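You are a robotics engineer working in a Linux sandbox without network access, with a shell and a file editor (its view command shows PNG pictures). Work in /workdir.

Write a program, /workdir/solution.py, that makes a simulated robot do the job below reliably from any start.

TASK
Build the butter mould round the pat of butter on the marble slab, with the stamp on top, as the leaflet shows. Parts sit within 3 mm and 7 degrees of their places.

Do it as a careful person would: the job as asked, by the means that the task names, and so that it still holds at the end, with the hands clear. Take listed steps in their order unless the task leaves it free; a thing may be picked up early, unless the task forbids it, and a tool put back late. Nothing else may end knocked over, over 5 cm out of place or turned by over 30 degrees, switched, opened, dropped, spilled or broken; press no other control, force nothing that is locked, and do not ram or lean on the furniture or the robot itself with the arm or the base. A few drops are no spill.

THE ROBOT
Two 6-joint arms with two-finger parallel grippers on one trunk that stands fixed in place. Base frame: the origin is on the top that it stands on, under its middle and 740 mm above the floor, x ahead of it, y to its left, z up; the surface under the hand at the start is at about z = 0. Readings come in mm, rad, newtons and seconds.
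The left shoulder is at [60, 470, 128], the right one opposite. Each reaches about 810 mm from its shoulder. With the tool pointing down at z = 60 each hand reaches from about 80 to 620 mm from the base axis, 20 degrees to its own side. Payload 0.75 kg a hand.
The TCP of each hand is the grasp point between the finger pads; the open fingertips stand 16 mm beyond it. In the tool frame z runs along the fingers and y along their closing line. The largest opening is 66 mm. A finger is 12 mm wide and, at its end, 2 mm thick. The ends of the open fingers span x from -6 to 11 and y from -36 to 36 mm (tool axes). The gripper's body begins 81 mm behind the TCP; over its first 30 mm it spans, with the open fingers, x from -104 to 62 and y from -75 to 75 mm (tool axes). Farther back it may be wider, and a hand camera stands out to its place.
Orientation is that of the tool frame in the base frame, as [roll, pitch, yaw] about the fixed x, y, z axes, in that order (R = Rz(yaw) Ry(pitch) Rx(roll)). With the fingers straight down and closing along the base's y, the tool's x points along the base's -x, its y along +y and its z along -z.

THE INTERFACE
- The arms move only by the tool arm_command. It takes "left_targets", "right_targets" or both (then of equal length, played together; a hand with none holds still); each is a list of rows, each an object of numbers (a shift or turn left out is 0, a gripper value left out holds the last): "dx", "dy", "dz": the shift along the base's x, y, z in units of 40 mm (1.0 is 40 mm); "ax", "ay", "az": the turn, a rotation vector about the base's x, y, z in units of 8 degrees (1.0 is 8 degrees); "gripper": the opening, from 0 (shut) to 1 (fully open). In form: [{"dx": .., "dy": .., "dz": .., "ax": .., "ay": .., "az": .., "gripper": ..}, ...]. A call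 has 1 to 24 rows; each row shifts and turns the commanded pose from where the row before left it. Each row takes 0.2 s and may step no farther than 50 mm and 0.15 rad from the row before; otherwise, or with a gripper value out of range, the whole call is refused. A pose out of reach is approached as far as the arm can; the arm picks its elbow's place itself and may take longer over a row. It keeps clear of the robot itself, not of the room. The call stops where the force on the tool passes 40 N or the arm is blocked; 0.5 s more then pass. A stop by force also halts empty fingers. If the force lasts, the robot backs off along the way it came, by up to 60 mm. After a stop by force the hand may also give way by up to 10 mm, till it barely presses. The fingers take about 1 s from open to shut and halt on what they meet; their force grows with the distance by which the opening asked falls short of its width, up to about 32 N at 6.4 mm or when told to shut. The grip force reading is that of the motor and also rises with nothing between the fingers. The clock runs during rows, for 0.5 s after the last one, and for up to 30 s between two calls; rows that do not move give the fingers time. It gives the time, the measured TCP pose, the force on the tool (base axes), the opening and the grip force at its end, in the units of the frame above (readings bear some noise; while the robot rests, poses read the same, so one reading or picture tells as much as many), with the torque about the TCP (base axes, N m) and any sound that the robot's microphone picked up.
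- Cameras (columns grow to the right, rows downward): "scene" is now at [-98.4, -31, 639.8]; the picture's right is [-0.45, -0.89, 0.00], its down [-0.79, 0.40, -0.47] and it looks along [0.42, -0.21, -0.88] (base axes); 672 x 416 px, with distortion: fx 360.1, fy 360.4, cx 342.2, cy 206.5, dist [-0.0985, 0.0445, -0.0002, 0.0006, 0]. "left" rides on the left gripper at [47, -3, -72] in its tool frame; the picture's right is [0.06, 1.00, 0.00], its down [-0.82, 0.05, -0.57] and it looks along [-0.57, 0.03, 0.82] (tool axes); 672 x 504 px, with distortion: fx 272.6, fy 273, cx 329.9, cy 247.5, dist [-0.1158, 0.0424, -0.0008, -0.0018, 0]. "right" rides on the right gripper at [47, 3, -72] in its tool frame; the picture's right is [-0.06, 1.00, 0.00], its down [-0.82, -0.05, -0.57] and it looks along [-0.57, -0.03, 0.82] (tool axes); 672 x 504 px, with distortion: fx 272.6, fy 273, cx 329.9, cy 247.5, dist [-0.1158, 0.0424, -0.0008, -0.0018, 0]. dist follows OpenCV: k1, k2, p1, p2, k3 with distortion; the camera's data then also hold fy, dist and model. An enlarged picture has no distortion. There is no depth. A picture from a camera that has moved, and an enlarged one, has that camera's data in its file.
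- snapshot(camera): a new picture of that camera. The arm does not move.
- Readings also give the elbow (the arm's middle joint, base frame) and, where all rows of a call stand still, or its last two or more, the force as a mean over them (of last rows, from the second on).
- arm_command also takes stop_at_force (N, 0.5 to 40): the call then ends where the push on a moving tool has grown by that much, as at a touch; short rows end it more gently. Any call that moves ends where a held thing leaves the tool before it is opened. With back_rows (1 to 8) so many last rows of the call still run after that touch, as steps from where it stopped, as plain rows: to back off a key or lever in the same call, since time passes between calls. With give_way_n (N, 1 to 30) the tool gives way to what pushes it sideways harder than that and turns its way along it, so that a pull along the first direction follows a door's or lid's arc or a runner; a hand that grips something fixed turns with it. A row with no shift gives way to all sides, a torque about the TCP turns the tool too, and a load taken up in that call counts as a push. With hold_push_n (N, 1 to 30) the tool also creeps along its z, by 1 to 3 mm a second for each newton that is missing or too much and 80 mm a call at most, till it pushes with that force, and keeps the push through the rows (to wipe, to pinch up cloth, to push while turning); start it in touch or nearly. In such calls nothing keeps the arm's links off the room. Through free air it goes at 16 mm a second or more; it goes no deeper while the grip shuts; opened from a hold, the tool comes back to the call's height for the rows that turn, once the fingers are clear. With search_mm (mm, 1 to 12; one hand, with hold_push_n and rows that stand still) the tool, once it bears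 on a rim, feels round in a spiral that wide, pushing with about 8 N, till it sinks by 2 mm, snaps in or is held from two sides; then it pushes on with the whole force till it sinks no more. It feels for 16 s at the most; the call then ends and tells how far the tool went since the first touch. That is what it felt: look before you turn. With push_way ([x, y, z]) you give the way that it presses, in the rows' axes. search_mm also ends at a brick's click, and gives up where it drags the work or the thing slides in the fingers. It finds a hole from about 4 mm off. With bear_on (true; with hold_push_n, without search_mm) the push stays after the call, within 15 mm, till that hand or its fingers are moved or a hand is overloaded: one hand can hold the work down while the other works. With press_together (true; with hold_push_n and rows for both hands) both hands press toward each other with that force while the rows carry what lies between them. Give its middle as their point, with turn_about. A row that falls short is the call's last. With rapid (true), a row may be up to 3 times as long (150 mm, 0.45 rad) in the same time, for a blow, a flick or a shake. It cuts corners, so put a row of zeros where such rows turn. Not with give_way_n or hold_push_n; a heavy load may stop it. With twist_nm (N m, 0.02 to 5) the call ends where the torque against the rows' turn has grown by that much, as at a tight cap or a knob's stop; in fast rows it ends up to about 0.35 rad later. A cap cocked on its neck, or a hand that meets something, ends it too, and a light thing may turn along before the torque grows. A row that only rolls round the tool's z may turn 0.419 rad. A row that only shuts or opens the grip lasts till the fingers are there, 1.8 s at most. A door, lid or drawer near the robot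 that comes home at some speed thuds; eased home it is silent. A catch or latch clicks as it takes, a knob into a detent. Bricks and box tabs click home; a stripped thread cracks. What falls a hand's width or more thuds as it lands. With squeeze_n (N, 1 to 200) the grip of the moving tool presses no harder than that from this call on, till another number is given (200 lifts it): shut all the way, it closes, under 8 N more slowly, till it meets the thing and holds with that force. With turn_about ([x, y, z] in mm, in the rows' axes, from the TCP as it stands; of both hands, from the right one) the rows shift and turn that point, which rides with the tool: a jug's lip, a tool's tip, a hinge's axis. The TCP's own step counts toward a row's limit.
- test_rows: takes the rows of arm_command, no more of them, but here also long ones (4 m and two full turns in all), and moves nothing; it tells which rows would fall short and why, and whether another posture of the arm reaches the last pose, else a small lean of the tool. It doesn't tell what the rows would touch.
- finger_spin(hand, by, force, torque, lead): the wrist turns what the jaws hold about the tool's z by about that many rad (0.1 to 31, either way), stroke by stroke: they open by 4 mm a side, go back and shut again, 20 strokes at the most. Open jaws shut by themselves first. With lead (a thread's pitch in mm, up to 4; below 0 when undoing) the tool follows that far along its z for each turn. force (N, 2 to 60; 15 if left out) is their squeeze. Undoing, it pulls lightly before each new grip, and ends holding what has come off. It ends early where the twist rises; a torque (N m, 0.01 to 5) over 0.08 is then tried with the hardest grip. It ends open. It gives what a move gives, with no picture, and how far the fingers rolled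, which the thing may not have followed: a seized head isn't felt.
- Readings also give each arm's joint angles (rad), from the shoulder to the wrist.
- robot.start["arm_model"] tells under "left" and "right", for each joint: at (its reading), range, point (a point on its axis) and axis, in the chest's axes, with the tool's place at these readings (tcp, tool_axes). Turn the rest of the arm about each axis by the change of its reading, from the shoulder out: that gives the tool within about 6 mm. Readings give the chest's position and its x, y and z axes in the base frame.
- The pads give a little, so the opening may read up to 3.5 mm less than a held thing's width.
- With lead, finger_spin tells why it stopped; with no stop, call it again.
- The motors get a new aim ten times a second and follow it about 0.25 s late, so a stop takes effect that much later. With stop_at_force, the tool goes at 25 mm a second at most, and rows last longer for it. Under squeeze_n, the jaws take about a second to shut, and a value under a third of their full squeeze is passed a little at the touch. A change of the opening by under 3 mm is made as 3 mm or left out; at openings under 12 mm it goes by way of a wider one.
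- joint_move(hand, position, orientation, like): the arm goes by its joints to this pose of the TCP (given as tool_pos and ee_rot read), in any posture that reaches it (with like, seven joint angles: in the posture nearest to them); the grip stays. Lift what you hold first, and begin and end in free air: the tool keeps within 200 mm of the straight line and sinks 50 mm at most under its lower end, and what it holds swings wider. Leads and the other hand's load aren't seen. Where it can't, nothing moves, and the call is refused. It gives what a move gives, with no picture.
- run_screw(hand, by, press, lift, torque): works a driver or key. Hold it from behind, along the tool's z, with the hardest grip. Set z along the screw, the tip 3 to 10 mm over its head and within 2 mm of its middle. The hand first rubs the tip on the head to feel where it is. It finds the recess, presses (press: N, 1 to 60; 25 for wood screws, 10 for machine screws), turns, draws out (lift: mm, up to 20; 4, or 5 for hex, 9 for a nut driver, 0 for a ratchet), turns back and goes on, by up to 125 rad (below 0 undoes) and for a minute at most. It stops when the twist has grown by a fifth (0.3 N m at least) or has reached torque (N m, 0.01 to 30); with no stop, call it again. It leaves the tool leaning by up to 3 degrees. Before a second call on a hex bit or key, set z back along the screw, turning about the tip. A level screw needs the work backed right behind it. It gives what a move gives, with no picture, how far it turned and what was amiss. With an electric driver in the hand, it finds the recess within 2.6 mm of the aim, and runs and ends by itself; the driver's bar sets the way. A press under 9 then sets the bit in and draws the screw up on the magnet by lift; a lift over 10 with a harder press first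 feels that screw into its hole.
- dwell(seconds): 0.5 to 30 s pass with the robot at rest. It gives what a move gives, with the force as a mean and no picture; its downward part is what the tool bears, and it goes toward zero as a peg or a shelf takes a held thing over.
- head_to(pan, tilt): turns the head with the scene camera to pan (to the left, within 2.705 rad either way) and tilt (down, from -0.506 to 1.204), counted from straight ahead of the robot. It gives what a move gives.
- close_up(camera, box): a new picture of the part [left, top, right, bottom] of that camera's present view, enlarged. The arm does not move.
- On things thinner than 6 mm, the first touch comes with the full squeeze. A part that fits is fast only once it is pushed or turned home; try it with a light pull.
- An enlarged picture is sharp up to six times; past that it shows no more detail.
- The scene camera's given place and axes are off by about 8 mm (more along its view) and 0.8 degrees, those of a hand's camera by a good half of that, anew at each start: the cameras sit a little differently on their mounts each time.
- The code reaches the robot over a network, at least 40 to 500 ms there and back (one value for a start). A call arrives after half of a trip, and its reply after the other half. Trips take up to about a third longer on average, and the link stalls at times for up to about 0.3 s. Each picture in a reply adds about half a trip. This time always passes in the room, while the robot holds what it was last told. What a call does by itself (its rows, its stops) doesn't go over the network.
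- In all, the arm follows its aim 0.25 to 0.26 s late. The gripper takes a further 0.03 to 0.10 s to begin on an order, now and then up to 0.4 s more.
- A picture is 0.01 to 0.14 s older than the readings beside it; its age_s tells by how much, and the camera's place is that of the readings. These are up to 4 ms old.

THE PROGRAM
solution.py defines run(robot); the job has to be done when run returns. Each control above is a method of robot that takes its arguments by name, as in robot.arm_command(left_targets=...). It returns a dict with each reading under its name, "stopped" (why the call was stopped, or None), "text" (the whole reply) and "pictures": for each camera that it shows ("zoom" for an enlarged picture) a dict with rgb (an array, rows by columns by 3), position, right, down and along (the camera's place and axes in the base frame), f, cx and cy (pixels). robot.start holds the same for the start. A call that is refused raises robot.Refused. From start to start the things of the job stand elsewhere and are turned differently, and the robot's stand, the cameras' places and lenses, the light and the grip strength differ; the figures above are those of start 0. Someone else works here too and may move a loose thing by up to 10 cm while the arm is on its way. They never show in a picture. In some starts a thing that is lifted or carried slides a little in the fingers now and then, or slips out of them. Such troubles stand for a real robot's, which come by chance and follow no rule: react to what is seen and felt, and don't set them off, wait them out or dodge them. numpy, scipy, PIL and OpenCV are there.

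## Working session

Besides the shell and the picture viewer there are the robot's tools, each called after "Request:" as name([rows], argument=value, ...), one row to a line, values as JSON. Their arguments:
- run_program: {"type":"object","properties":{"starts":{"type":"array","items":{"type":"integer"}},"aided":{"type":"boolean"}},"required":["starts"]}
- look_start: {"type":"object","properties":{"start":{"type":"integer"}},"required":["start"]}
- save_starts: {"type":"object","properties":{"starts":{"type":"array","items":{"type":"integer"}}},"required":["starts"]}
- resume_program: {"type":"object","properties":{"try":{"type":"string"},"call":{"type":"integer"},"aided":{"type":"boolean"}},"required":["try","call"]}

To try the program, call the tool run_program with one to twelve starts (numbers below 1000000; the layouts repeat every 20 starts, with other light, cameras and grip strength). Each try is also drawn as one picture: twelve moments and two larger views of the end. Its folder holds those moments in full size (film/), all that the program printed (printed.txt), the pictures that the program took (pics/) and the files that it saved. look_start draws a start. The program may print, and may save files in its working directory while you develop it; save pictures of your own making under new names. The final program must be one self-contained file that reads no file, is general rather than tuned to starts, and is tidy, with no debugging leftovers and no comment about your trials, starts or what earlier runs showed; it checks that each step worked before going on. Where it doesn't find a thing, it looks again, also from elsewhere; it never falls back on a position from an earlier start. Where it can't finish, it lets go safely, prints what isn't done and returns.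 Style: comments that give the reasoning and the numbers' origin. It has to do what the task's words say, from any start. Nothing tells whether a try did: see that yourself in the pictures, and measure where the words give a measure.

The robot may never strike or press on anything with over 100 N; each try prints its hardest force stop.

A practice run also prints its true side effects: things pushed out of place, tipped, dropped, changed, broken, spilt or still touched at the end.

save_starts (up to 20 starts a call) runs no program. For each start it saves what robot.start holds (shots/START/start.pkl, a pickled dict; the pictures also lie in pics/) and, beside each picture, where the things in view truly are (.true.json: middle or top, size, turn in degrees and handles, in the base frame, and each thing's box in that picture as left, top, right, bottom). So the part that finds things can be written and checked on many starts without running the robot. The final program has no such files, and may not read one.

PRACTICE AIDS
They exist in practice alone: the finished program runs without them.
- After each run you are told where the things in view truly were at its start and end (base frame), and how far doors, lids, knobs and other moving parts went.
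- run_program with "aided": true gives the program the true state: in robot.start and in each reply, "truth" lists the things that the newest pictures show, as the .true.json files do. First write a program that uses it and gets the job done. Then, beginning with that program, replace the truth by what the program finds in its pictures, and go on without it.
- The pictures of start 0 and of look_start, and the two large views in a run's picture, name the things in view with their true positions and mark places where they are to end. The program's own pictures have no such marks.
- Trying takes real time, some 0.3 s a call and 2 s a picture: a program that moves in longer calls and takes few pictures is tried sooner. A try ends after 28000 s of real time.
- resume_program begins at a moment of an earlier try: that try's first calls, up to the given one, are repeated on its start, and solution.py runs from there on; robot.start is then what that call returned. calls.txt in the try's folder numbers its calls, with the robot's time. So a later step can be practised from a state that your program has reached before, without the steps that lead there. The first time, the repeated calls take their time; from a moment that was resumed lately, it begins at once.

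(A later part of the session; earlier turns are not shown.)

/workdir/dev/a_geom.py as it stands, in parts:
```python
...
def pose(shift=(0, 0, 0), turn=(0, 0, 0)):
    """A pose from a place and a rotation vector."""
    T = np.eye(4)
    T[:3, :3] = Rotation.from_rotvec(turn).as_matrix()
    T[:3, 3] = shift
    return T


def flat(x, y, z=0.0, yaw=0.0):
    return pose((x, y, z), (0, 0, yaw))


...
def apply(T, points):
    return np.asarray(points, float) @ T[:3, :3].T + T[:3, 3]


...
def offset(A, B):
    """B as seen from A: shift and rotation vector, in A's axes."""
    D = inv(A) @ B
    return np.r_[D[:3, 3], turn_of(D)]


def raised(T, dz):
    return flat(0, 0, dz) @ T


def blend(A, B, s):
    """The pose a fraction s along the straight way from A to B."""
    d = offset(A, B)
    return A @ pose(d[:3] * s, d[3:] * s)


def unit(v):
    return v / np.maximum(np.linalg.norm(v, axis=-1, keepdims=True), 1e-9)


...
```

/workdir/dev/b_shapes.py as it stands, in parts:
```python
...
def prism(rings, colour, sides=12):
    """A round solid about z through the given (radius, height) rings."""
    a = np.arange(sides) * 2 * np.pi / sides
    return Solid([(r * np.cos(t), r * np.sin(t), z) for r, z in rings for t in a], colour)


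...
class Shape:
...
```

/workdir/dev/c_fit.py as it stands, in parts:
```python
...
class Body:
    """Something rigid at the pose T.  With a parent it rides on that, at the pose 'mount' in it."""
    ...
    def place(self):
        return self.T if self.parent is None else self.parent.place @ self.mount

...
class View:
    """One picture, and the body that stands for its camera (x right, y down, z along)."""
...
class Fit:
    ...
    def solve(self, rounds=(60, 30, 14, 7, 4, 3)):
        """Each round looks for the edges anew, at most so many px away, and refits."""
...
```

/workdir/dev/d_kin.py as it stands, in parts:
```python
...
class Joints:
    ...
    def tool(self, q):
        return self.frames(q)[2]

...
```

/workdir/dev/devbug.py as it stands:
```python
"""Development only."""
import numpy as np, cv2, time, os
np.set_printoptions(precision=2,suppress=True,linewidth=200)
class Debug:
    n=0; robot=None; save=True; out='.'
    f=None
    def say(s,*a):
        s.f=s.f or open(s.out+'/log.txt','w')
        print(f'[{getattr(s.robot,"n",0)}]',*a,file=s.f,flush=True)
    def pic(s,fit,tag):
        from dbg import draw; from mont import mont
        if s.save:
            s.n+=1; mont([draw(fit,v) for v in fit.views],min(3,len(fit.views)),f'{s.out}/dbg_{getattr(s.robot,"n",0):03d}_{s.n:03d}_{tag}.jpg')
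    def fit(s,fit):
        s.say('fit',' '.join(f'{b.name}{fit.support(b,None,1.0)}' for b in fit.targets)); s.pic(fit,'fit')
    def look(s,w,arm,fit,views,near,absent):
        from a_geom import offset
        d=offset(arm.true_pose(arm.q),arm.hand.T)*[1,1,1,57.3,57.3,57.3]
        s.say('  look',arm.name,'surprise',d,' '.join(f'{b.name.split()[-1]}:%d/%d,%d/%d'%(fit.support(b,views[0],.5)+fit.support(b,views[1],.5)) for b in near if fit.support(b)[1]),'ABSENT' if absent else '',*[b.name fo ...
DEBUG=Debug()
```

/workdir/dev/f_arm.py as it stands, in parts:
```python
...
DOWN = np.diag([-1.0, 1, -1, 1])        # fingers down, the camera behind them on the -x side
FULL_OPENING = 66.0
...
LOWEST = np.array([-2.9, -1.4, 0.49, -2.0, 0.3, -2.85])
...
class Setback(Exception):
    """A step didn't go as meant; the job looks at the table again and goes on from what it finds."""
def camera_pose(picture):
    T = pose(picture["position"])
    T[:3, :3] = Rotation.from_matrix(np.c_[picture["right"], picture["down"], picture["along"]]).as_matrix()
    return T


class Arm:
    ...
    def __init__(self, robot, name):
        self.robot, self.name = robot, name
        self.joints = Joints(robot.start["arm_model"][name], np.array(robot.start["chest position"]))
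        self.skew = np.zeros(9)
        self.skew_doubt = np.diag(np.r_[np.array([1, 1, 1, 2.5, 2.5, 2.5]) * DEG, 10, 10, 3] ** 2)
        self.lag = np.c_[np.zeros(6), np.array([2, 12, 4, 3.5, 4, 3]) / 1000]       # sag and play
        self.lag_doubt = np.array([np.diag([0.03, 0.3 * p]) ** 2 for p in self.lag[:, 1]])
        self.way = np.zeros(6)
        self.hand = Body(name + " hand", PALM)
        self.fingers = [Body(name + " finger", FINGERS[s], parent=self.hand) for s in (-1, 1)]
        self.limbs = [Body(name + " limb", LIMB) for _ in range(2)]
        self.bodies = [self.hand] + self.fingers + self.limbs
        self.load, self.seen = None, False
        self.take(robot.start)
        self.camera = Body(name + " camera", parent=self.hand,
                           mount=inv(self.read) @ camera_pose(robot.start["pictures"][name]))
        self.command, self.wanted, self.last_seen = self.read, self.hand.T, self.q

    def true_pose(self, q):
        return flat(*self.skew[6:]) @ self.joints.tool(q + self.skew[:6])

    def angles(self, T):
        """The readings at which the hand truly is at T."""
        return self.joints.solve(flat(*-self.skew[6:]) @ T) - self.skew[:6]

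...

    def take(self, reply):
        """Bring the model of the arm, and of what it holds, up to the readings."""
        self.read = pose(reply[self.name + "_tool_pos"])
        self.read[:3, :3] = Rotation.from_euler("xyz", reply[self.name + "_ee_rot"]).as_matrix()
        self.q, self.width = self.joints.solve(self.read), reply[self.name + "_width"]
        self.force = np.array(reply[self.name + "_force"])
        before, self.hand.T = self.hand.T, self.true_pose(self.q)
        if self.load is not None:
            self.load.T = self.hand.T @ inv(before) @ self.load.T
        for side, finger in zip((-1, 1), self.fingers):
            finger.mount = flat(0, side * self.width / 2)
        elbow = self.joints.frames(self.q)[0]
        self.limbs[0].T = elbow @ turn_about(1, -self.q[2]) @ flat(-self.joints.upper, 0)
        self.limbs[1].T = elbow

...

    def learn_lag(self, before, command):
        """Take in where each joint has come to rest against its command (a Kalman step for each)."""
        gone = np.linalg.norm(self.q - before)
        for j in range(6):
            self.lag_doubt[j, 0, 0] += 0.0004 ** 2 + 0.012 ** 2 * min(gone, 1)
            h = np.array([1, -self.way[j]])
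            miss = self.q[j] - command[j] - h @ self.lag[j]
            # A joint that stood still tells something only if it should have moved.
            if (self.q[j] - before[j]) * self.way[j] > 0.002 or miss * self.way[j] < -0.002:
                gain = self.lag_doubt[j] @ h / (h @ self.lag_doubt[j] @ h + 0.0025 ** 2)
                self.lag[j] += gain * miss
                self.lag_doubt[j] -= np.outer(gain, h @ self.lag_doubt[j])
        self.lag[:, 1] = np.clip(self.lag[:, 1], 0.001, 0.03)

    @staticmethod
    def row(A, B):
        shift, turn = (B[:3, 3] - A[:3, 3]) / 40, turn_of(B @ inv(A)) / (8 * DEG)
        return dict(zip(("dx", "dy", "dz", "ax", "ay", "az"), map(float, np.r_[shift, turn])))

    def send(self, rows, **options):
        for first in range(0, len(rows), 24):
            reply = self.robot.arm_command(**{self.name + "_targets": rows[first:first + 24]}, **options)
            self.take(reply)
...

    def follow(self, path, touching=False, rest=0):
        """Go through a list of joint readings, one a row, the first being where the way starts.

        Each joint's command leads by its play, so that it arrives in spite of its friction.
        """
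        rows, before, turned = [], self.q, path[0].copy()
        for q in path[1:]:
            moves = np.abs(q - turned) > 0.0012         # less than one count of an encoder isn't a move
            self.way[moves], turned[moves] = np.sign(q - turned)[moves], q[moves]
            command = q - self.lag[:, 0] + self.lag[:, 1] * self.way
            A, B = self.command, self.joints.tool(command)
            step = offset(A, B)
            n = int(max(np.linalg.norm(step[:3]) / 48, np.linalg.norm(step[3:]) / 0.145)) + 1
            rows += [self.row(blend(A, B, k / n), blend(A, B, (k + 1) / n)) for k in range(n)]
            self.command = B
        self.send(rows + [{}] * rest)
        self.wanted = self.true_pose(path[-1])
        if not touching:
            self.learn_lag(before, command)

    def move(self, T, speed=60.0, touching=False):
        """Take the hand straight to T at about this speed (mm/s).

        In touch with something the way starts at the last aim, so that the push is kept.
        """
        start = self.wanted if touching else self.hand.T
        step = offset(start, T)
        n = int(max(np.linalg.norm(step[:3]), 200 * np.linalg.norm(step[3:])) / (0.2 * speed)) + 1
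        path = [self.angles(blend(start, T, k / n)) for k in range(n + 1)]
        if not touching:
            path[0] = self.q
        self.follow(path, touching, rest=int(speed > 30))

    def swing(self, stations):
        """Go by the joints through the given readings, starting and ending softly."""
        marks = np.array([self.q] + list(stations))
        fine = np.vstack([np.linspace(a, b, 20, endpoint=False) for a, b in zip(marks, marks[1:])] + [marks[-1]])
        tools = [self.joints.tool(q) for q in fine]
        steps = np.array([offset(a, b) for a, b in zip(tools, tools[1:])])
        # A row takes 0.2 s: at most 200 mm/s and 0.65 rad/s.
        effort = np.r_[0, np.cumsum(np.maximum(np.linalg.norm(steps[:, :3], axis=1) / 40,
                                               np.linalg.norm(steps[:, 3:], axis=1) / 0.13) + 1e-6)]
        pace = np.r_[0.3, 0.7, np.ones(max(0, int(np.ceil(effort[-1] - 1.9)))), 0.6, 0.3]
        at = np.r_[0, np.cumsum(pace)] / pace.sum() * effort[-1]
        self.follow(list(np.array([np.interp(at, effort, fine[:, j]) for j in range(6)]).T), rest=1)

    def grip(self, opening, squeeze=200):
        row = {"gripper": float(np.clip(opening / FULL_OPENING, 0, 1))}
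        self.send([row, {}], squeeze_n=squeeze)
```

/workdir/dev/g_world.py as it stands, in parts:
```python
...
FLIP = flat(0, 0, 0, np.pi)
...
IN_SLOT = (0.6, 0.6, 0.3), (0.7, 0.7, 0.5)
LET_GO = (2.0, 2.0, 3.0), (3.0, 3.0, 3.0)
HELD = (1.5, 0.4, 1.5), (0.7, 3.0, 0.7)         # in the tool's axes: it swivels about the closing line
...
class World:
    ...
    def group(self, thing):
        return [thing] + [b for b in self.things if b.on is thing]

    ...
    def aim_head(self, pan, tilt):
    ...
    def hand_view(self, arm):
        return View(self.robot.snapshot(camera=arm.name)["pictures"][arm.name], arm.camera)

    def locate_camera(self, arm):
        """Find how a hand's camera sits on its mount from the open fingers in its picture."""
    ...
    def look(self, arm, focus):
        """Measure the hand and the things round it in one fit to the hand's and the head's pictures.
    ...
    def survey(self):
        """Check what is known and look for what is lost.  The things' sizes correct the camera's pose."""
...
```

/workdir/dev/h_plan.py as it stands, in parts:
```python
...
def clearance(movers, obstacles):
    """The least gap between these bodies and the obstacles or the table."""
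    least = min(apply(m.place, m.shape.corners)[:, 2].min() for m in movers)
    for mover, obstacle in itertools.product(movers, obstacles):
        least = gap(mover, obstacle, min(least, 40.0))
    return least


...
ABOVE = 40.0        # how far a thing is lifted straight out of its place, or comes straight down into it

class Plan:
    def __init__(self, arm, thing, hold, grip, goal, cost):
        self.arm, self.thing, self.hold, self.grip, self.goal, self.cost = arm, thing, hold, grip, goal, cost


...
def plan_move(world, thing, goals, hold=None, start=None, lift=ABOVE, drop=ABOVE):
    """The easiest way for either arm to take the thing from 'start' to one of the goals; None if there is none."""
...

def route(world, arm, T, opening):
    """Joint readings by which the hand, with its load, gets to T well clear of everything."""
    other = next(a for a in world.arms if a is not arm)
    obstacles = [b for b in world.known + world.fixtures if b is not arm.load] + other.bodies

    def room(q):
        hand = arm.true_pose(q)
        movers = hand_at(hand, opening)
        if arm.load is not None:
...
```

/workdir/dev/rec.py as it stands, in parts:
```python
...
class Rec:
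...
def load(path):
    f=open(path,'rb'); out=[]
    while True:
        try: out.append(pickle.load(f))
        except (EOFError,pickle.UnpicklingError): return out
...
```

View /tmp/a.png

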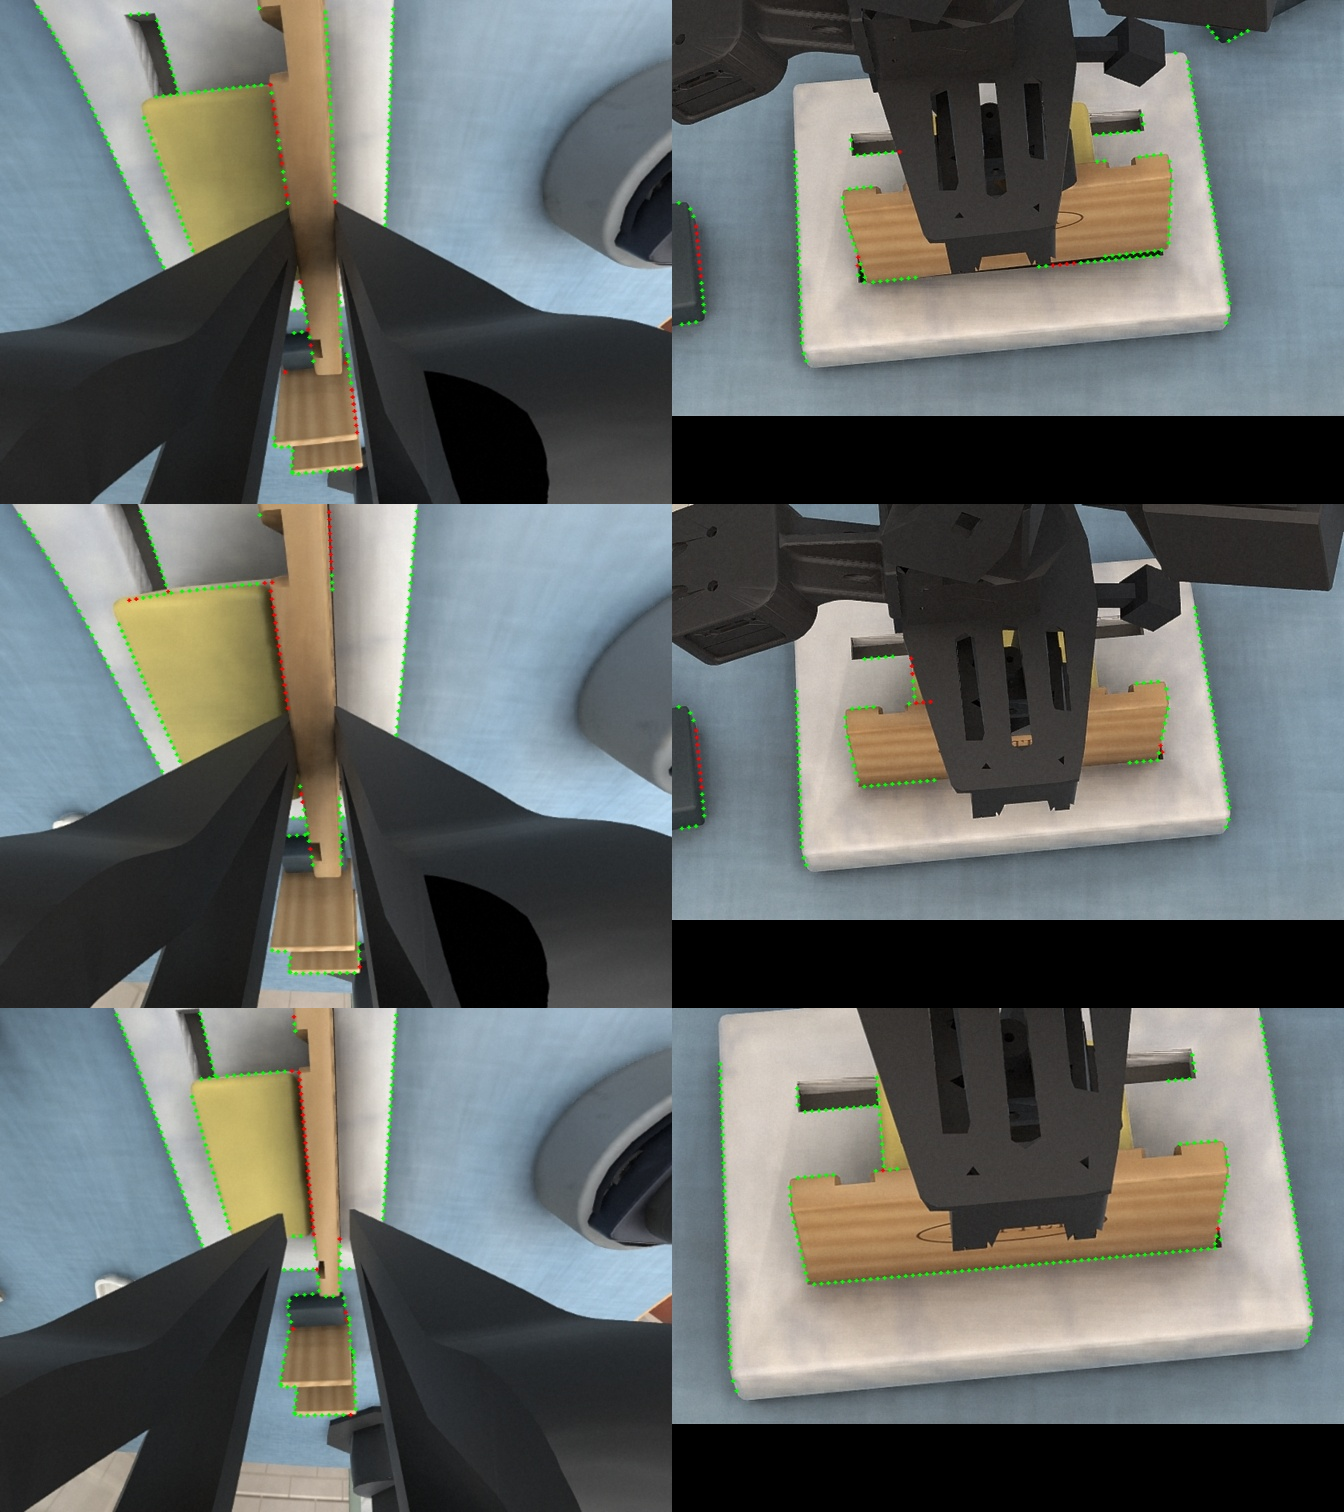

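```bash
cd /workdir; python - <<'E'
p='dev/f_arm.py'; s=open(p).read()
a=s.index("        self.take(robot.start)"); b=s.index("    def true_pose")
s=s[:a]+'''        self.take(robot.start)
        self.given_mount = inv(self.read) @ camera_pose(robot.start["pictures"][name])
        self.camera = Body(name + " camera", parent=self.hand, mount=self.given_mount)
        self.command, self.wanted, self.last_seen = self.read, self.hand.T, self.q

'''+s[b:]
a=s.index("    def take(self"); b=s.index("        before, self.hand.T")
s=s[:a]+'''    def take(self, reply):
        read = pose(reply[self.name + "_tool_pos"])
        read[:3, :3] = Rotation.from_euler("xyz", reply[self.name + "_ee_rot"]).as_matrix()
        self.width, self.force = reply[self.name + "_width"], np.array(reply[self.name + "_force"])
        self.update(read)

    def update(self, read):
        """Bring the model of the arm, and of what it holds, up to this reading of the tool's pose."""
        self.read, self.q = read, self.joints.solve(read)
'''+s[b:]
a=s.index("    def learn_lag"); b=s.index("    @staticmethod")
s=s[:a]+'''    def learn_lag(self, before, command, travel):
        """Take in where each joint has come to rest against its command (a Kalman step for each).

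        The sag wanders as the command travels (mm), most in the elbow, and changes with the posture.
        """
        wander = np.array([2, 3, 5, 1.5, 4, 2]) / 1000 * min(1, 0.1 + np.sqrt(travel / 25))
        self.lag_doubt[:, 0, 0] += wander ** 2 + 0.012 ** 2 * min(np.linalg.norm(self.q - before), 1) ** 2
        for j in range(6):
            h = np.array([1, -self.way[j]])
            miss = self.q[j] - command[j] - h @ self.lag[j]
            # A joint that stood still tells something only if it should have moved.
            if (self.q[j] - before[j]) * self.way[j] > 0.001 or miss * self.way[j] < 0:
                gain = self.lag_doubt[j] @ h / (h @ self.lag_doubt[j] @ h + 0.001 ** 2)
                self.lag[j] += gain * miss
                self.lag_doubt[j] -= np.outer(gain, h @ self.lag_doubt[j])
        self.lag[:, 1] = np.clip(self.lag[:, 1], 0.001, 0.03)

'''+s[b:]
a=s.index("    def follow("); b=s.index("    def swing(")
s=s[:a]+'''    def follow(self, path, touching=False, rest=0):
        """Go through a list of joint readings, one a row, the first being where the way starts.

        Each joint's command leads by its play, so that it arrives in spite of its friction.
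        """
        rows, before, turned, travel = [], self.q, path[0].copy(), 0
        for k, q in enumerate(path[1:], 1):
            ahead = path[min(k + 3, len(path) - 1)]
            moves = ((ahead - turned) * self.way > 0) | (np.abs(ahead - turned) > WORTH_TURNING)
            self.way[moves], turned[moves] = np.sign(ahead - turned)[moves], ahead[moves]
            command = q - self.lag[:, 0] + self.lag[:, 1] * self.way
            A, B = self.command, self.joints.tool(command)
            step = offset(A, B)
            n = int(max(np.linalg.norm(step[:3]) / 48, np.linalg.norm(step[3:]) / 0.145)) + 1
            rows += [self.row(blend(A, B, i / n), blend(A, B, (i + 1) / n)) for i in range(n)]
            self.command, travel = B, travel + np.linalg.norm(step[:3])
        self.send(rows + [{}] * rest)
        self.wanted = self.true_pose(path[-1])
        if not touching:
            self.learn_lag(before, command, travel)

    def move(self, T, speed=40.0, touching=False):
        """Take the hand straight to T at up to this speed (mm/s); it ends slowly, as that scatters less.

        In touch with something the way starts at the last aim, so that the push is kept.
        """
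        start = self.wanted if touching else self.hand.T
        step = offset(start, T)
        length = max(np.linalg.norm(step[:3]), 200 * np.linalg.norm(step[3:]), 0.01)
        left = [0.0]
        while left[-1] < length:
            left.append(left[-1] + min(0.2 * speed, 0.5 + 0.8 * left[-1]))
        path = [self.angles(blend(T, start, d / left[-1])) for d in reversed(left)]
        self.follow(path if touching else [self.q] + path[1:], touching)

'''+s[b:]
s=s.replace("LIMB = ","# Turning a joint back costs a jump of the command by twice its play: not worth it for less than this.\nWORTH_TURNING = np.array([1.0, 4.0, 1.5, 2.0, 2.0, 2.5]) / 1000\nLIMB = ")
s=s.replace("np.array([2, 12, 4, 3.5, 4, 3]) / 1000","np.array([2.5, 13, 4, 3, 4, 2.5]) / 1000")
s=s.replace("pace = np.r_[0.3, 0.7, np.ones(max(0, int(np.ceil(effort[-1] - 1.9)))), 0.6, 0.3]","pace = np.r_[0.2, 0.5, 0.8, np.ones(max(0, int(np.ceil(effort[-1] - 3)))), 0.7, 0.45, 0.25, 0.1]")
open(p,'w').write(s)
p='dev/g_world.py'; s=open(p).read()
s=s.replace('''        return View(self.robot.snapshot(camera=arm.name)["pictures"][arm.name], arm.camera)
''','''        """A picture from a hand; its data also tell how far the joints have crept since the last move."""
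        picture = self.robot.snapshot(camera=arm.name)["pictures"][arm.name]
        arm.update(camera_pose(picture) @ inv(arm.given_mount))
        return View(picture, arm.camera)
''')
open(p,'w').write(s)
p='dev/h_plan.py'; s=open(p).read()
s=s.replace('''def route(''','''def plan_relay(world, thing, goals, drop):
    """The first of two moves, for a thing that no arm can take to its goal in one."""
    others = [b for b in world.known + world.fixtures if b is not thing]
    if thing is world.pat:      # food is put down only on the slab
        spots = [world.slab.T @ flat(x, 0, 24) for x in (0, -40, 40)]
    else:
        spots = [flat(x, y) for x in range(140, 380, 40) for y in range(-200, 201, 40)]
        room = [clearance([Body("spot", SPOT, raised(T, 20))], others) for T in spots]
        spots = sorted((T for T, r in zip(spots, room) if r > 5), key=lambda T: np.hypot(T[0, 3] - 220, T[1, 3]))[:10]
    options = []
    for spot, yaw in itertools.product(spots, np.arange(0, 360 if thing.shape is SIDE else 180, 30) * DEG):
        stop = spot @ flat(0, 0, 0, yaw)
        first = plan_move(world, thing, [stop])
        second = first and plan_move(world, thing, goals, start=stop, drop=drop)
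        if second:
            options.append((first.cost + second.cost, first))
            if options[-1][0] < 1.5:
                break
    return min(options, key=lambda o: o[0], default=(0, None))[1]


def route(''')
s=s.replace("class Plan:","SPOT = Shape([prism([(65, 0), (65, 60)], ROBOT)])       # room to put any part down in\n\n\nclass Plan:")
open(p,'w').write(s)
E
cat > dev/i_job.py <<'E'
from h_plan import *
# ======================================================================
# The job
# ======================================================================
# The places in the slab's frame, each in all the ways round that a part may sit in it.  The slab's top
# is at 24, its grooves are 10 deep, the pat is 36 high, and the notches are 90 apart.
PAT_PLACES = [[flat(0, 0, 24), flat(0, 0, 24) @ FLIP]]
SIDE_PLACES = [[flat(0, -30.5, 14)], [FLIP @ flat(0, -30.5, 14)]]
END_PLACES = [[flat(x, 0, 24), flat(x, 0, 24) @ FLIP] for x in (-45, 45)]
STAMP_PLACES = [[flat(0, 0, 60), flat(0, 0, 60) @ FLIP]]
IN_DEGREES = np.array([1, 1, 1, DEG, DEG, DEG])


def askew(shift, degrees=(0, 0, 0), pivot=(0, 0, 0)):
    """A pose near a thing's place: turned about one of its points, then shifted."""
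    return pose(np.add(shift, pivot), np.multiply(degrees, DEG)) @ pose(np.negative(pivot))


def within_reach(arm, T):
    """T, drawn toward the shoulder as far as is needed."""
    inward = unit(arm.joints.shoulder[:2] - T[:2, 3])
    poses = [flat(*pull * inward) @ T for pull in range(0, 100, 5)]
    return next((P for P in poses if arm.angles(P)[2] > LOWEST[2]), poses[-1])


class Job:
    def __init__(self, robot):
        self.world = w = World(robot)
        # In the leaflet's order: the parts, their places, how far above these they come in, and how.
        self.steps = [([w.pat], PAT_PLACES, 30, self.put_pat), (w.sides, SIDE_PLACES, 55, self.put_side),
                      (w.ends, END_PLACES, 65, self.put_end), ([w.stamp], STAMP_PLACES, 45, self.put_stamp)]

    # ---------------------------------------------------------------- moving
    def travel(self, arm, T):
        arm.swing(route(self.world, arm, within_reach(arm, T), arm.width))

    def park(self, arm):
        """Take a hand out to its own side, where it hides nothing from the head."""
        side = np.sign(arm.joints.shoulder[1])
        T = flat(290, 400 * side, 230, -0.3 * side) @ DOWN
        if np.linalg.norm(arm.hand.T[:3, 3] - T[:3, 3]) > 40:
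            self.travel(arm, T)

    def steer(self, arm, body, aim, focus, close, tries=3):
        """Move and look until the body (the hand or its load) is within 'close' of aim(): mm, and degrees.

        Between the pictures the readings, which are right over short ways, serve for the corrections.
        """
        def there():
            return np.all(np.abs(offset(aim(), body.T) / IN_DEGREES) < close)

        for _ in range(tries):
            for _ in range(3):
                arm.move(aim() @ inv(body.T) @ arm.hand.T)
                DEBUG.say("    move", offset(aim(), body.T) / IN_DEGREES)
                if there():
                    break
            self.world.look(arm, focus)
            DEBUG.say("steer", offset(aim(), body.T) / IN_DEGREES, there())
            if there():
                break

    def pick(self, plan):
        world, arm, thing, hold = self.world, plan.arm, plan.thing, plan.hold
        for other in world.arms:
            if other is not arm:
                self.park(other)
        self.travel(arm, raised(thing.T @ plan.grip, 70))
        arm.grip(hold.opening)
        world.look(arm, [thing])
        self.steer(arm, arm.hand, lambda: raised(thing.T @ plan.grip, 32), [thing], (4, 2.5, 6, 2, 3, 2))
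        self.steer(arm, arm.hand, lambda: thing.T @ plan.grip, [thing], (2, 0.8, 1.8, 0.7, 2, 0.7))
        arm.grip(0, hold.squeeze)
        DEBUG.say("gripped", arm.width, DEBUG.robot.last[arm.name + "_grip_force"])
        if not hold.width - 4.5 < arm.width < hold.width + 2:
            arm.grip(hold.opening)
            raise Setback(f"the fingers did not close on the {thing.name}")
        for rider in world.group(thing)[1:]:
            rider.on = None
        arm.load, thing.on, thing.leeway, self.plan = thing, arm.hand, HELD, plan
        world.look(arm, [thing])
        arm.move(raised(arm.hand.T, ABOVE))
        world.look(arm, [thing])
        DEBUG.say("in hand", offset(plan.grip, inv(thing.T) @ arm.hand.T) / IN_DEGREES)

    def let_go(self, arm, base):
        """Open the fingers a little, and leave straight upward."""
        thing, arm.load = arm.load, None
        thing.on, thing.leeway = base, LET_GO
        arm.grip(min(arm.width + 14, FULL_OPENING))
        self.world.look(arm, [thing])
        arm.move(within_reach(arm, raised(arm.hand.T, 45)))
        self.world.look(arm, [thing])
        thing.leeway = IN_SLOT

    def bring(self, arm, T, focus):
        self.travel(arm, T @ inv(arm.load.T) @ arm.hand.T)
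        self.world.look(arm, focus)

    def push(self, arm, T, speed=12):
        """Aim the load at T, whatever it meets on the way: the soft joints give."""
        arm.move(T @ inv(arm.load.T) @ arm.hand.T, speed, touching=True)

    def set_down(self, arm, place, base):
        """Stand the load at place() on a level top."""
        thing, focus = arm.load, [arm.load] + [base] * (base is not None)
        self.bring(arm, raised(place(), 45), focus)
        self.steer(arm, thing, lambda: raised(place(), 12), focus, (2, 2, 4, 1.5, 1.5, 2))
        self.steer(arm, thing, lambda: raised(place(), 2.5), focus, (0.7, 0.6, 1.8, 1.0, 1.0, 0.7), 4)
        self.push(arm, raised(place(), -0.5))
        self.let_go(arm, base)

    def enter(self, arm, place, rim, corner, tilt, play):
        """Bring the load down into an opening whose rim is so high above its place.

        It is tilted so that one corner leads.  That corner goes in well clear of the walls and is then
        drawn against them, which lines up all the rest.  'play' is the way to those walls from the place.
        """
        thing, focus = arm.load, [arm.load, self.world.slab]
        toward = np.sign(play)

        def at(beyond, depth, share=1.0):
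            return place() @ askew((*(play + beyond * toward), rim - depth), share * np.array(tilt), corner)

        def report(what):
            DEBUG.say(what, offset(place(), thing.T) / IN_DEGREES, arm.force, arm.width)

        for _ in range(4):
            self.steer(arm, thing, lambda: at(-2.2, -3.5), focus, (0.8, 0.8, 2, 1, 1, 0.4))
            self.push(arm, at(-2.2, 2))
            self.push(arm, at(1.5, 4))
            self.world.look(arm, focus)
            report("cornered")
            self.push(arm, at(0.5, 7, 0.3))
            self.world.look(arm, focus)
            report("levelled")
            foot = thing.shape.corners[thing.shape.corners[:, 2] == 0]
            if apply(inv(place()) @ thing.T, foot)[:, 2].max() < rim - 1.2:
                return
            arm.move(raised(arm.hand.T, 10))
            self.world.look(arm, focus)
        raise Setback(f"the {thing.name} does not go in")

    def seat(self, arm, place, heights, press):
        """Guide the load down through these heights above its place, and let go when it is home."""
        thing, focus = arm.load, [arm.load, self.world.slab]
        for z in list(heights) + [-press, -press - 2, -press - 4]:
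            self.push(arm, raised(place(), z), 20)
            self.world.look(arm, focus)
            DEBUG.say("seat", z, offset(place(), thing.T) / IN_DEGREES, arm.force, arm.width)
            if z < 0 and offset(place(), thing.T)[2] < 1.5:
                break
        self.let_go(arm, self.world.slab)

    # ---------------------------------------------------------------- the steps
    def put_pat(self, arm, place):
        self.set_down(arm, lambda: self.world.slab.T @ place, self.world.slab)

    def put_side(self, arm, place):
        world, side = self.world, arm.load
        # Both sides go toward the same end of their grooves, the one that the pat is nearer to.
        first = next((b for b in world.sides if b.on is world.slab), world.pat)
        end = np.copysign(1, offset(world.slab.T @ place, first.T)[0])
        corner, tilt = (64 * end, 5.5, 0), (-3, 3 * end, 0)
        self.bring(arm, world.slab.T @ place @ flat(0, -5, 70), [side, world.slab])
        self.steer(arm, side, lambda: world.slab.T @ place @ askew((-end, -4, 54), tilt, corner),
                   [side, world.slab], (3, 2, 4, 2, 2, 1))
        self.enter(arm, lambda: world.slab.T @ place, 10, corner, tilt, np.array([end, 0.3]))
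        self.seat(arm, lambda: world.slab.T @ place @ flat(0.8 * end, 0), [], 1)

    def notch_line(self, place):
        """An end's place, set right between the two notches as they now stand."""
        T = self.world.slab.T @ place
        notches = [min((apply(inv(T) @ b.T, (x, 3.5, 62)) for x in (-45, 45)), key=lambda p: abs(p[0]))
                   for b in self.world.sides]
        a, b = sorted(notches, key=lambda p: p[1])
        return T @ flat(*(a + b)[:2] / 2, 0, -np.arctan2(*(b - a)[:2]))

    def put_end(self, arm, place):
        self.bring(arm, raised(self.notch_line(place), 85), [arm.load, self.world.slab])
        self.enter(arm, lambda: self.notch_line(place), 52, (0, 28.2, 0), (-5, 0, 0), np.array([0, 0.8]))
        self.seat(arm, lambda: self.notch_line(place), [34, 15], 1)

    def cavity(self, place):
        """The stamp's place, set right between the four boards as they now stand."""
        T = self.world.slab.T @ place
        middle = [np.mean([apply(inv(T) @ b.T, (0, 0, 62)) for b in pair], 0)
                  for pair in (self.world.ends, self.world.sides)]
        return T @ flat(middle[0][0], middle[1][1])

    def put_stamp(self, arm, place):
        self.bring(arm, raised(self.cavity(place), 65), [arm.load, self.world.slab])
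        self.enter(arm, lambda: self.cavity(place), 30, (40, 0, 0), (0, 4, 0), np.array([1.0, 0]))
        self.enter(arm, lambda: self.cavity(place), 16, (0, 24, 0), (-5, 0, 0), np.array([0, 1.0]))
        self.seat(arm, lambda: self.cavity(place), [4], 0.01)

    # ---------------------------------------------------------------- the order of work
    def sits(self, thing, ways):
        """The thing is in its place, with a margin for the measurement on the task's 3 mm and 7 degrees."""
        if thing in self.world.lost or thing.leeway is HELD:
            return False
        middle = pose(thing.shape.middle)
        misses = [offset(self.world.slab.T @ place @ middle, thing.T @ middle) / IN_DEGREES for place in ways]
        return any(np.linalg.norm(m[:3]) < 2.6 and np.linalg.norm(m[3:]) < 5 for m in misses)

    def to_do(self):
        """The first unfinished step, with only its loose parts and its empty places."""
        for things, places, drop, put in self.steps:
            empty = [ways for ways in places if not any(self.sits(b, ways) for b in things)]
            if empty:
                return [b for b in things if not any(self.sits(b, ways) for ways in places)], empty, drop, put
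        return None

    def choose(self, loose, empty, drop):
        """Pair the parts with the places so that the moves are easiest in all; gives the one to begin with."""
        world, best = self.world, None
        goals = [[world.slab.T @ place for place in ways] for ways in empty]
        for order in itertools.permutations(loose):
            plans = [(plan_move(world, thing, ways, drop=drop), thing, ways) for thing, ways in zip(order, goals)]
            costs = [plan.cost if plan else 20 for plan, _, _ in plans]
            if best is None or sum(costs) < best[0]:
                best = sum(costs), plans[int(np.argmin(costs))]
        plan, thing, ways = best[1]
        return (plan, True) if plan else (plan_relay(world, thing, ways, drop), False)

    def work(self):
        world = self.world
        while step := self.to_do():
            loose, empty, drop, put = step
            if all(arm.load is None for arm in world.arms):
                plan, direct = self.choose(loose, empty, drop)
                if plan is None:
                    raise Setback(f"no arm can bring the {loose[0].name}")
                DEBUG.say("PLAN", plan.thing.name, plan.arm.name, round(plan.cost, 1), direct, plan.goal[:3, 3])
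                plan.place, plan.direct = inv(world.slab.T) @ plan.goal, direct
                self.pick(plan)
            plan = self.plan
            if plan.direct:
                put(plan.arm, plan.place)
            else:
                self.set_down(plan.arm, lambda: plan.goal, world.slab if plan.thing is world.pat else None)
            DEBUG.say("PUT", plan.thing.name, offset(world.slab.T @ plan.place, plan.thing.T) / IN_DEGREES)

    def prepare(self):
        world = self.world
        for a, s in zip(world.arms, (1, -1)):
            a.swing([a.angles(flat(290, s * 400, 230, -s * 0.3) @ DOWN)])
            world.locate_camera(a)
        world.aim_head(0, 1.08)
        world.survey()
E
cat > solution.py <<'E'
import sys; sys.path.insert(0,'/workdir/dev')
from i_job import *
from rec import Rec
import time
def run(robot):
    t0=time.time()
    robot=DEBUG.robot=Rec(robot); j=Job(robot); w=j.world
    j.prepare()
    try:
        j.work()
        for a in w.arms: j.park(a)
    except Setback as e: print('SETBACK',e)
    print(time.time()-t0)
E
```

```text
(no output)
```

Request:
run_program(starts=[3], aided=true)

```text
start 3: the program ran to its end; ended at 357 s after 238 calls; force stops 0; side effects: none; picture: runs/013_start3/film.png
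truly, at the start (base frame, mm): grooved marble slab middle [219.0, 13.0, 12.0], turned -84.0 degrees; long mould side middle [354.0, -116.0, 39.0], turned -59.0 degrees; short mould end middle [177.0, 226.0, 41.0], turned -79.0 degrees; long mould side middle [402.0, -87.0, 39.0], turned -59.0 degrees; short mould end middle [187.0, 173.0, 41.0], turned -79.0 degrees; pat of butter middle [373.0, 209.0, 22.0], turned -105.0 degrees; butter stamp middle [155.0, -205.0, 28.0], turned 103.0 degrees; long slotted block middle [378.0, -101.0, 10.0], turned -59.0 degrees; butter dish middle [373.0, 209.0, 6.0], turned -109.0 degrees; leaflet middle [585.0, -35.0, 133.0], turned -98.0 degrees; small slotted block middle [182.0, 200.0, 10.0], turned -79.0 degrees
truly, at the end (base frame, mm): grooved marble slab middle [219.0, 13.0, 12.0], turned -84.0 degrees; long mould side middle [189.0, 10.0, 45.0], turned -84.0 degrees; short mould end middle [177.0, 227.0, 41.0], turned -79.0 degrees; long mould side middle [250.0, 15.0, 45.0], turned 96.0 degrees; short mould end middle [214.0, 57.0, 57.0], turned -86.0 degrees; pat of butter middle [219.0, 12.0, 42.0], turned -84.0 degrees; butter stamp middle [155.0, -205.0, 28.0], turned 103.0 degrees; small slotted block middle [182.0, 201.0, 10.0], turned -79.0 degrees; butter dish middle [373.0, 209.0, 6.0], turned -109.0 degrees; long slotted block middle [377.0, -102.0, 10.0], turned -59.0 degrees; leaflet middle [585.0, -35.0, 133.0], turned -98.0 degrees
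SETBACK not seen where expected: short end
387.0965600013733
```

```bash
cd /workdir; grep -v -e ' look ' -e ' fit ' runs/013_start3/log.txt | cut -c1-150 | awk '!/    move/ || NR<45'
```

```text
[13] notches [ 3.36 80.85]
[13] notches [  5.97 132.68]
[13] PLAN pat of butter left 0.3 True [219.16   9.91  24.  ]
[13] route 0 0 0.12 12.0 [40, 40]
[18]     move [-1.2  -0.09 -1.9  -0.13 -0.45  0.17]
[20] steer [-1.9   0.54 -2.01 -0.05 -0.53  0.01] True
[21]     move [-0.13  0.15 -0.97 -0.3  -0.13  0.08]
[23] steer [-0.45  0.79 -0.76 -0.16 -0.26  0.14] True
[24] gripped 43.2 3.3
[29] in hand [1.4  0.05 0.58 0.51 2.84 0.2 ]
[29] route 0 0 0.12 0.3 [24, 40]
[33]     move [-2.08  0.33  2.68 -0.06  0.28  0.33]
[34]     move [ 0.51 -0.3  -1.35 -0.19 -0.   -0.12]
[36] steer [ 0.28 -0.55 -1.77 -0.17  0.19 -0.11] True
[37]     move [ 1.35 -0.32  2.   -0.13  0.26 -0.24]
[38]     move [ 1.31 -0.1  -1.53  0.23 -0.54 -0.13]
[39]     move [-1.11  0.37  0.03  0.17  0.25  0.17]
[41] steer [-1.42 -0.13  0.01  0.3   0.42  0.14] False
[42]     move [ 1.79 -0.4   1.34  0.02 -0.34  0.04]
[43]     move [ 0.43 -0.73  1.85 -0.09 -0.06  0.2 ]
[44]     move [-1.05 -1.19  1.98 -0.22  0.46  0.04]
[46] steer [-1.92 -1.3   1.91 -0.03  0.47  0.1 ] False
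[47]     move [-2.02 -0.99  2.19 -0.11  0.67 -0.29]
[48]     move [ 0.33 -0.07 -3.66  0.08 -0.3  -0.28]
[49]     move [ 1.85  0.1  -3.4  -0.01 -0.72  0.38]
[51] steer [ 0.46 -0.53 -2.98  0.33  1.67  0.23] False
[52]     move [0.05 0.06 1.08 0.24 0.51 0.1 ]
[54] steer [-0.94 -0.41  0.56  0.23  0.9   0.16] False
[61] PUT pat of butter [-0.18 -0.68  0.35  0.37  0.03  0.38]
[61] PLAN long side right 1.3 True [188.68   6.81  13.95]
[61] route 0 0 0.12 7.0 [20, 40]
[62] route 0 0 0.12 12.0 [40, 40]
[67]     move [-1.82  2.22 -0.81 -0.31  0.03 -0.33]
[69] steer [-2.81  2.3  -0.95 -0.29  0.12 -0.31] True
[70]     move [-1.38 -1.06 -1.41  0.07 -0.19  0.27]
[71]     move [ 0.65  0.64  1.96 -0.25  0.32 -0.31]
[72]     move [ 1.34  1.9   4.17 -0.36  0.09 -0.15]
[74] steer [ 0.77  1.96  3.87 -0.48 -0.   -0.08] False
[75]     move [ 1.73  1.48  2.02 -0.5   0.12  0.29]
[76]     move [-0.85 -1.95 -1.31  0.31  0.08  0.18]
[77]     move [-0.17 -1.29 -0.5   0.25 -0.03 -0.05]
[79] steer [-0.88 -1.36 -0.3   0.11 -0.12 -0.1 ] False
[80]     move [ 0.63  0.25  2.3  -0.16  0.03  0.01]
[81]     move [-0.6   1.13  2.12 -0.4   0.03 -0.39]
[84] steer [-0.94  0.63 -0.06 -0.4  -0.12 -0.28] True
[85] gripped 9.9 33.1
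[90] in hand [-1.32  0.05 -0.79 -0.22 -0.03 -0.12]
[90] route 30 0 0.12 3.0 [22, 23]
[97] steer [ 0.1  -0.65 -0.21 -0.05  0.01  0.17] True
[102] steer [ 0.05  0.21 -3.94 -0.16 -0.2  -0.4 ] False
[107] steer [-0.09 -2.91 -0.17 -0.21 -0.13  0.23] False
[112] steer [ 0.5  -0.22 -3.91 -0.12 -0.23  0.19] False
[116] cornered [ 1.25  0.07 13.43 -3.77  2.51 -0.33] [ 2.1  9.2 -0.2] 9.9
[119] levelled [-0.65 -0.45  7.48 -1.54  1.37 -0.16] [ 0.3 -0.8  1. ] 9.9
[126] steer [-1.17 -0.11 -0.07 -0.16  0.14  0.2 ] False
[131] steer [-0.35  0.82  1.19 -0.04  0.18  0.14] False
[134] steer [-0.94 -1.17  1.53 -0.02  0.17  0.02] False
[138] cornered [-0.76 -1.51 12.74 -3.13  2.2  -0.24] [1.7 7.5 2.4] 9.9
[141] levelled [ 0.87 -0.34  4.93 -0.86  1.02 -0.05] [1.2 0.4 1.5] 9.9
[144] seat -1 [-0.45 -0.12  0.82  0.23 -0.02 -0.1 ] [-0.9 -4.5  2.3] 9.9
[150] PUT long side [ 0.22 -0.01  0.44  0.24 -0.07 -0.11]
[150] PLAN long side right 1.6 True [249.36  12.93  14.09]
[150] route 0 0 0.12 4.1 [29, 40]
[158] steer [-1.58 -0.53 -1.2  -0.13  0.    0.31] True
[161] steer [ 0.28 -0.13 -0.95 -0.04  0.18  0.04] True
[162] gripped 9.9 33.3
[167] in hand [1.   0.28 0.82 0.77 0.36 0.06]
[167] route 30 0 0.12 2.9 [24, 24]
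[175] steer [-0.01 -0.49  0.43 -0.26 -0.08  0.14] True
[179] steer [ 0.48  0.07 -0.57  0.08  0.01 -0.13] True
[183] cornered [-0.85  0.31  9.52 -3.08 -2.33  0.18] [ 4.1  9.5 -0.2] 9.9
[186] levelled [-0.81  0.51  4.41 -0.66 -1.25  0.07] [-1.9 -3.9 -1.1] 9.9
[189] seat -1 [-0.03  0.53 -0.05  0.01  0.1   0.2 ] [-1.2 -2.7  1.4] 9.9
[195] PUT long side [-0.84  0.73 -0.07  0.63 -0.    0.13]
[195] PLAN short end left 0.2 True [214.46  54.57  24.17]
[195] route 0 0 0.12 8.2 [29, 40]
[196] route 0 0 0.12 12.0 [40, 40]
[203] steer [-1.3   0.   -1.62  0.02 -0.52 -0.02] True
[206] steer [-0.51  0.76  0.23 -0.17 -0.21  0.13] True
[207] gripped 6.7 33.2
[212] in hand [-0.3  -0.07  1.02 -0.29  0.06  0.  ]
[212] route 30 0 0.12 6.6 [30, 33]
[219] steer [ 0.01  0.57  0.92 -0.74  0.39  0.11] True
[223] cornered [ 0.69  3.73 48.45 -2.09 -0.49  1.48] [0.2 0.9 1.3] 6.7
[226] levelled [ 0.17  3.62 43.59 -0.8  -0.24  0.01] [-0.2 -2.5  1.8] 6.7
[229] seat 34 [ 0.24  1.69 31.67 -0.26 -0.13  0.36] [ 0.2 -0.7  1.7] 6.7
[232] seat 15 [ 0.18 -0.17 13.08 -1.44 -0.08  0.22] [ 0.6 -1.4  2.2] 6.7
[235] seat -1 [-0.54  0.28  0.43  0.68  0.07  0.09] [-1.2 -0.2 10.3] 6.7
```

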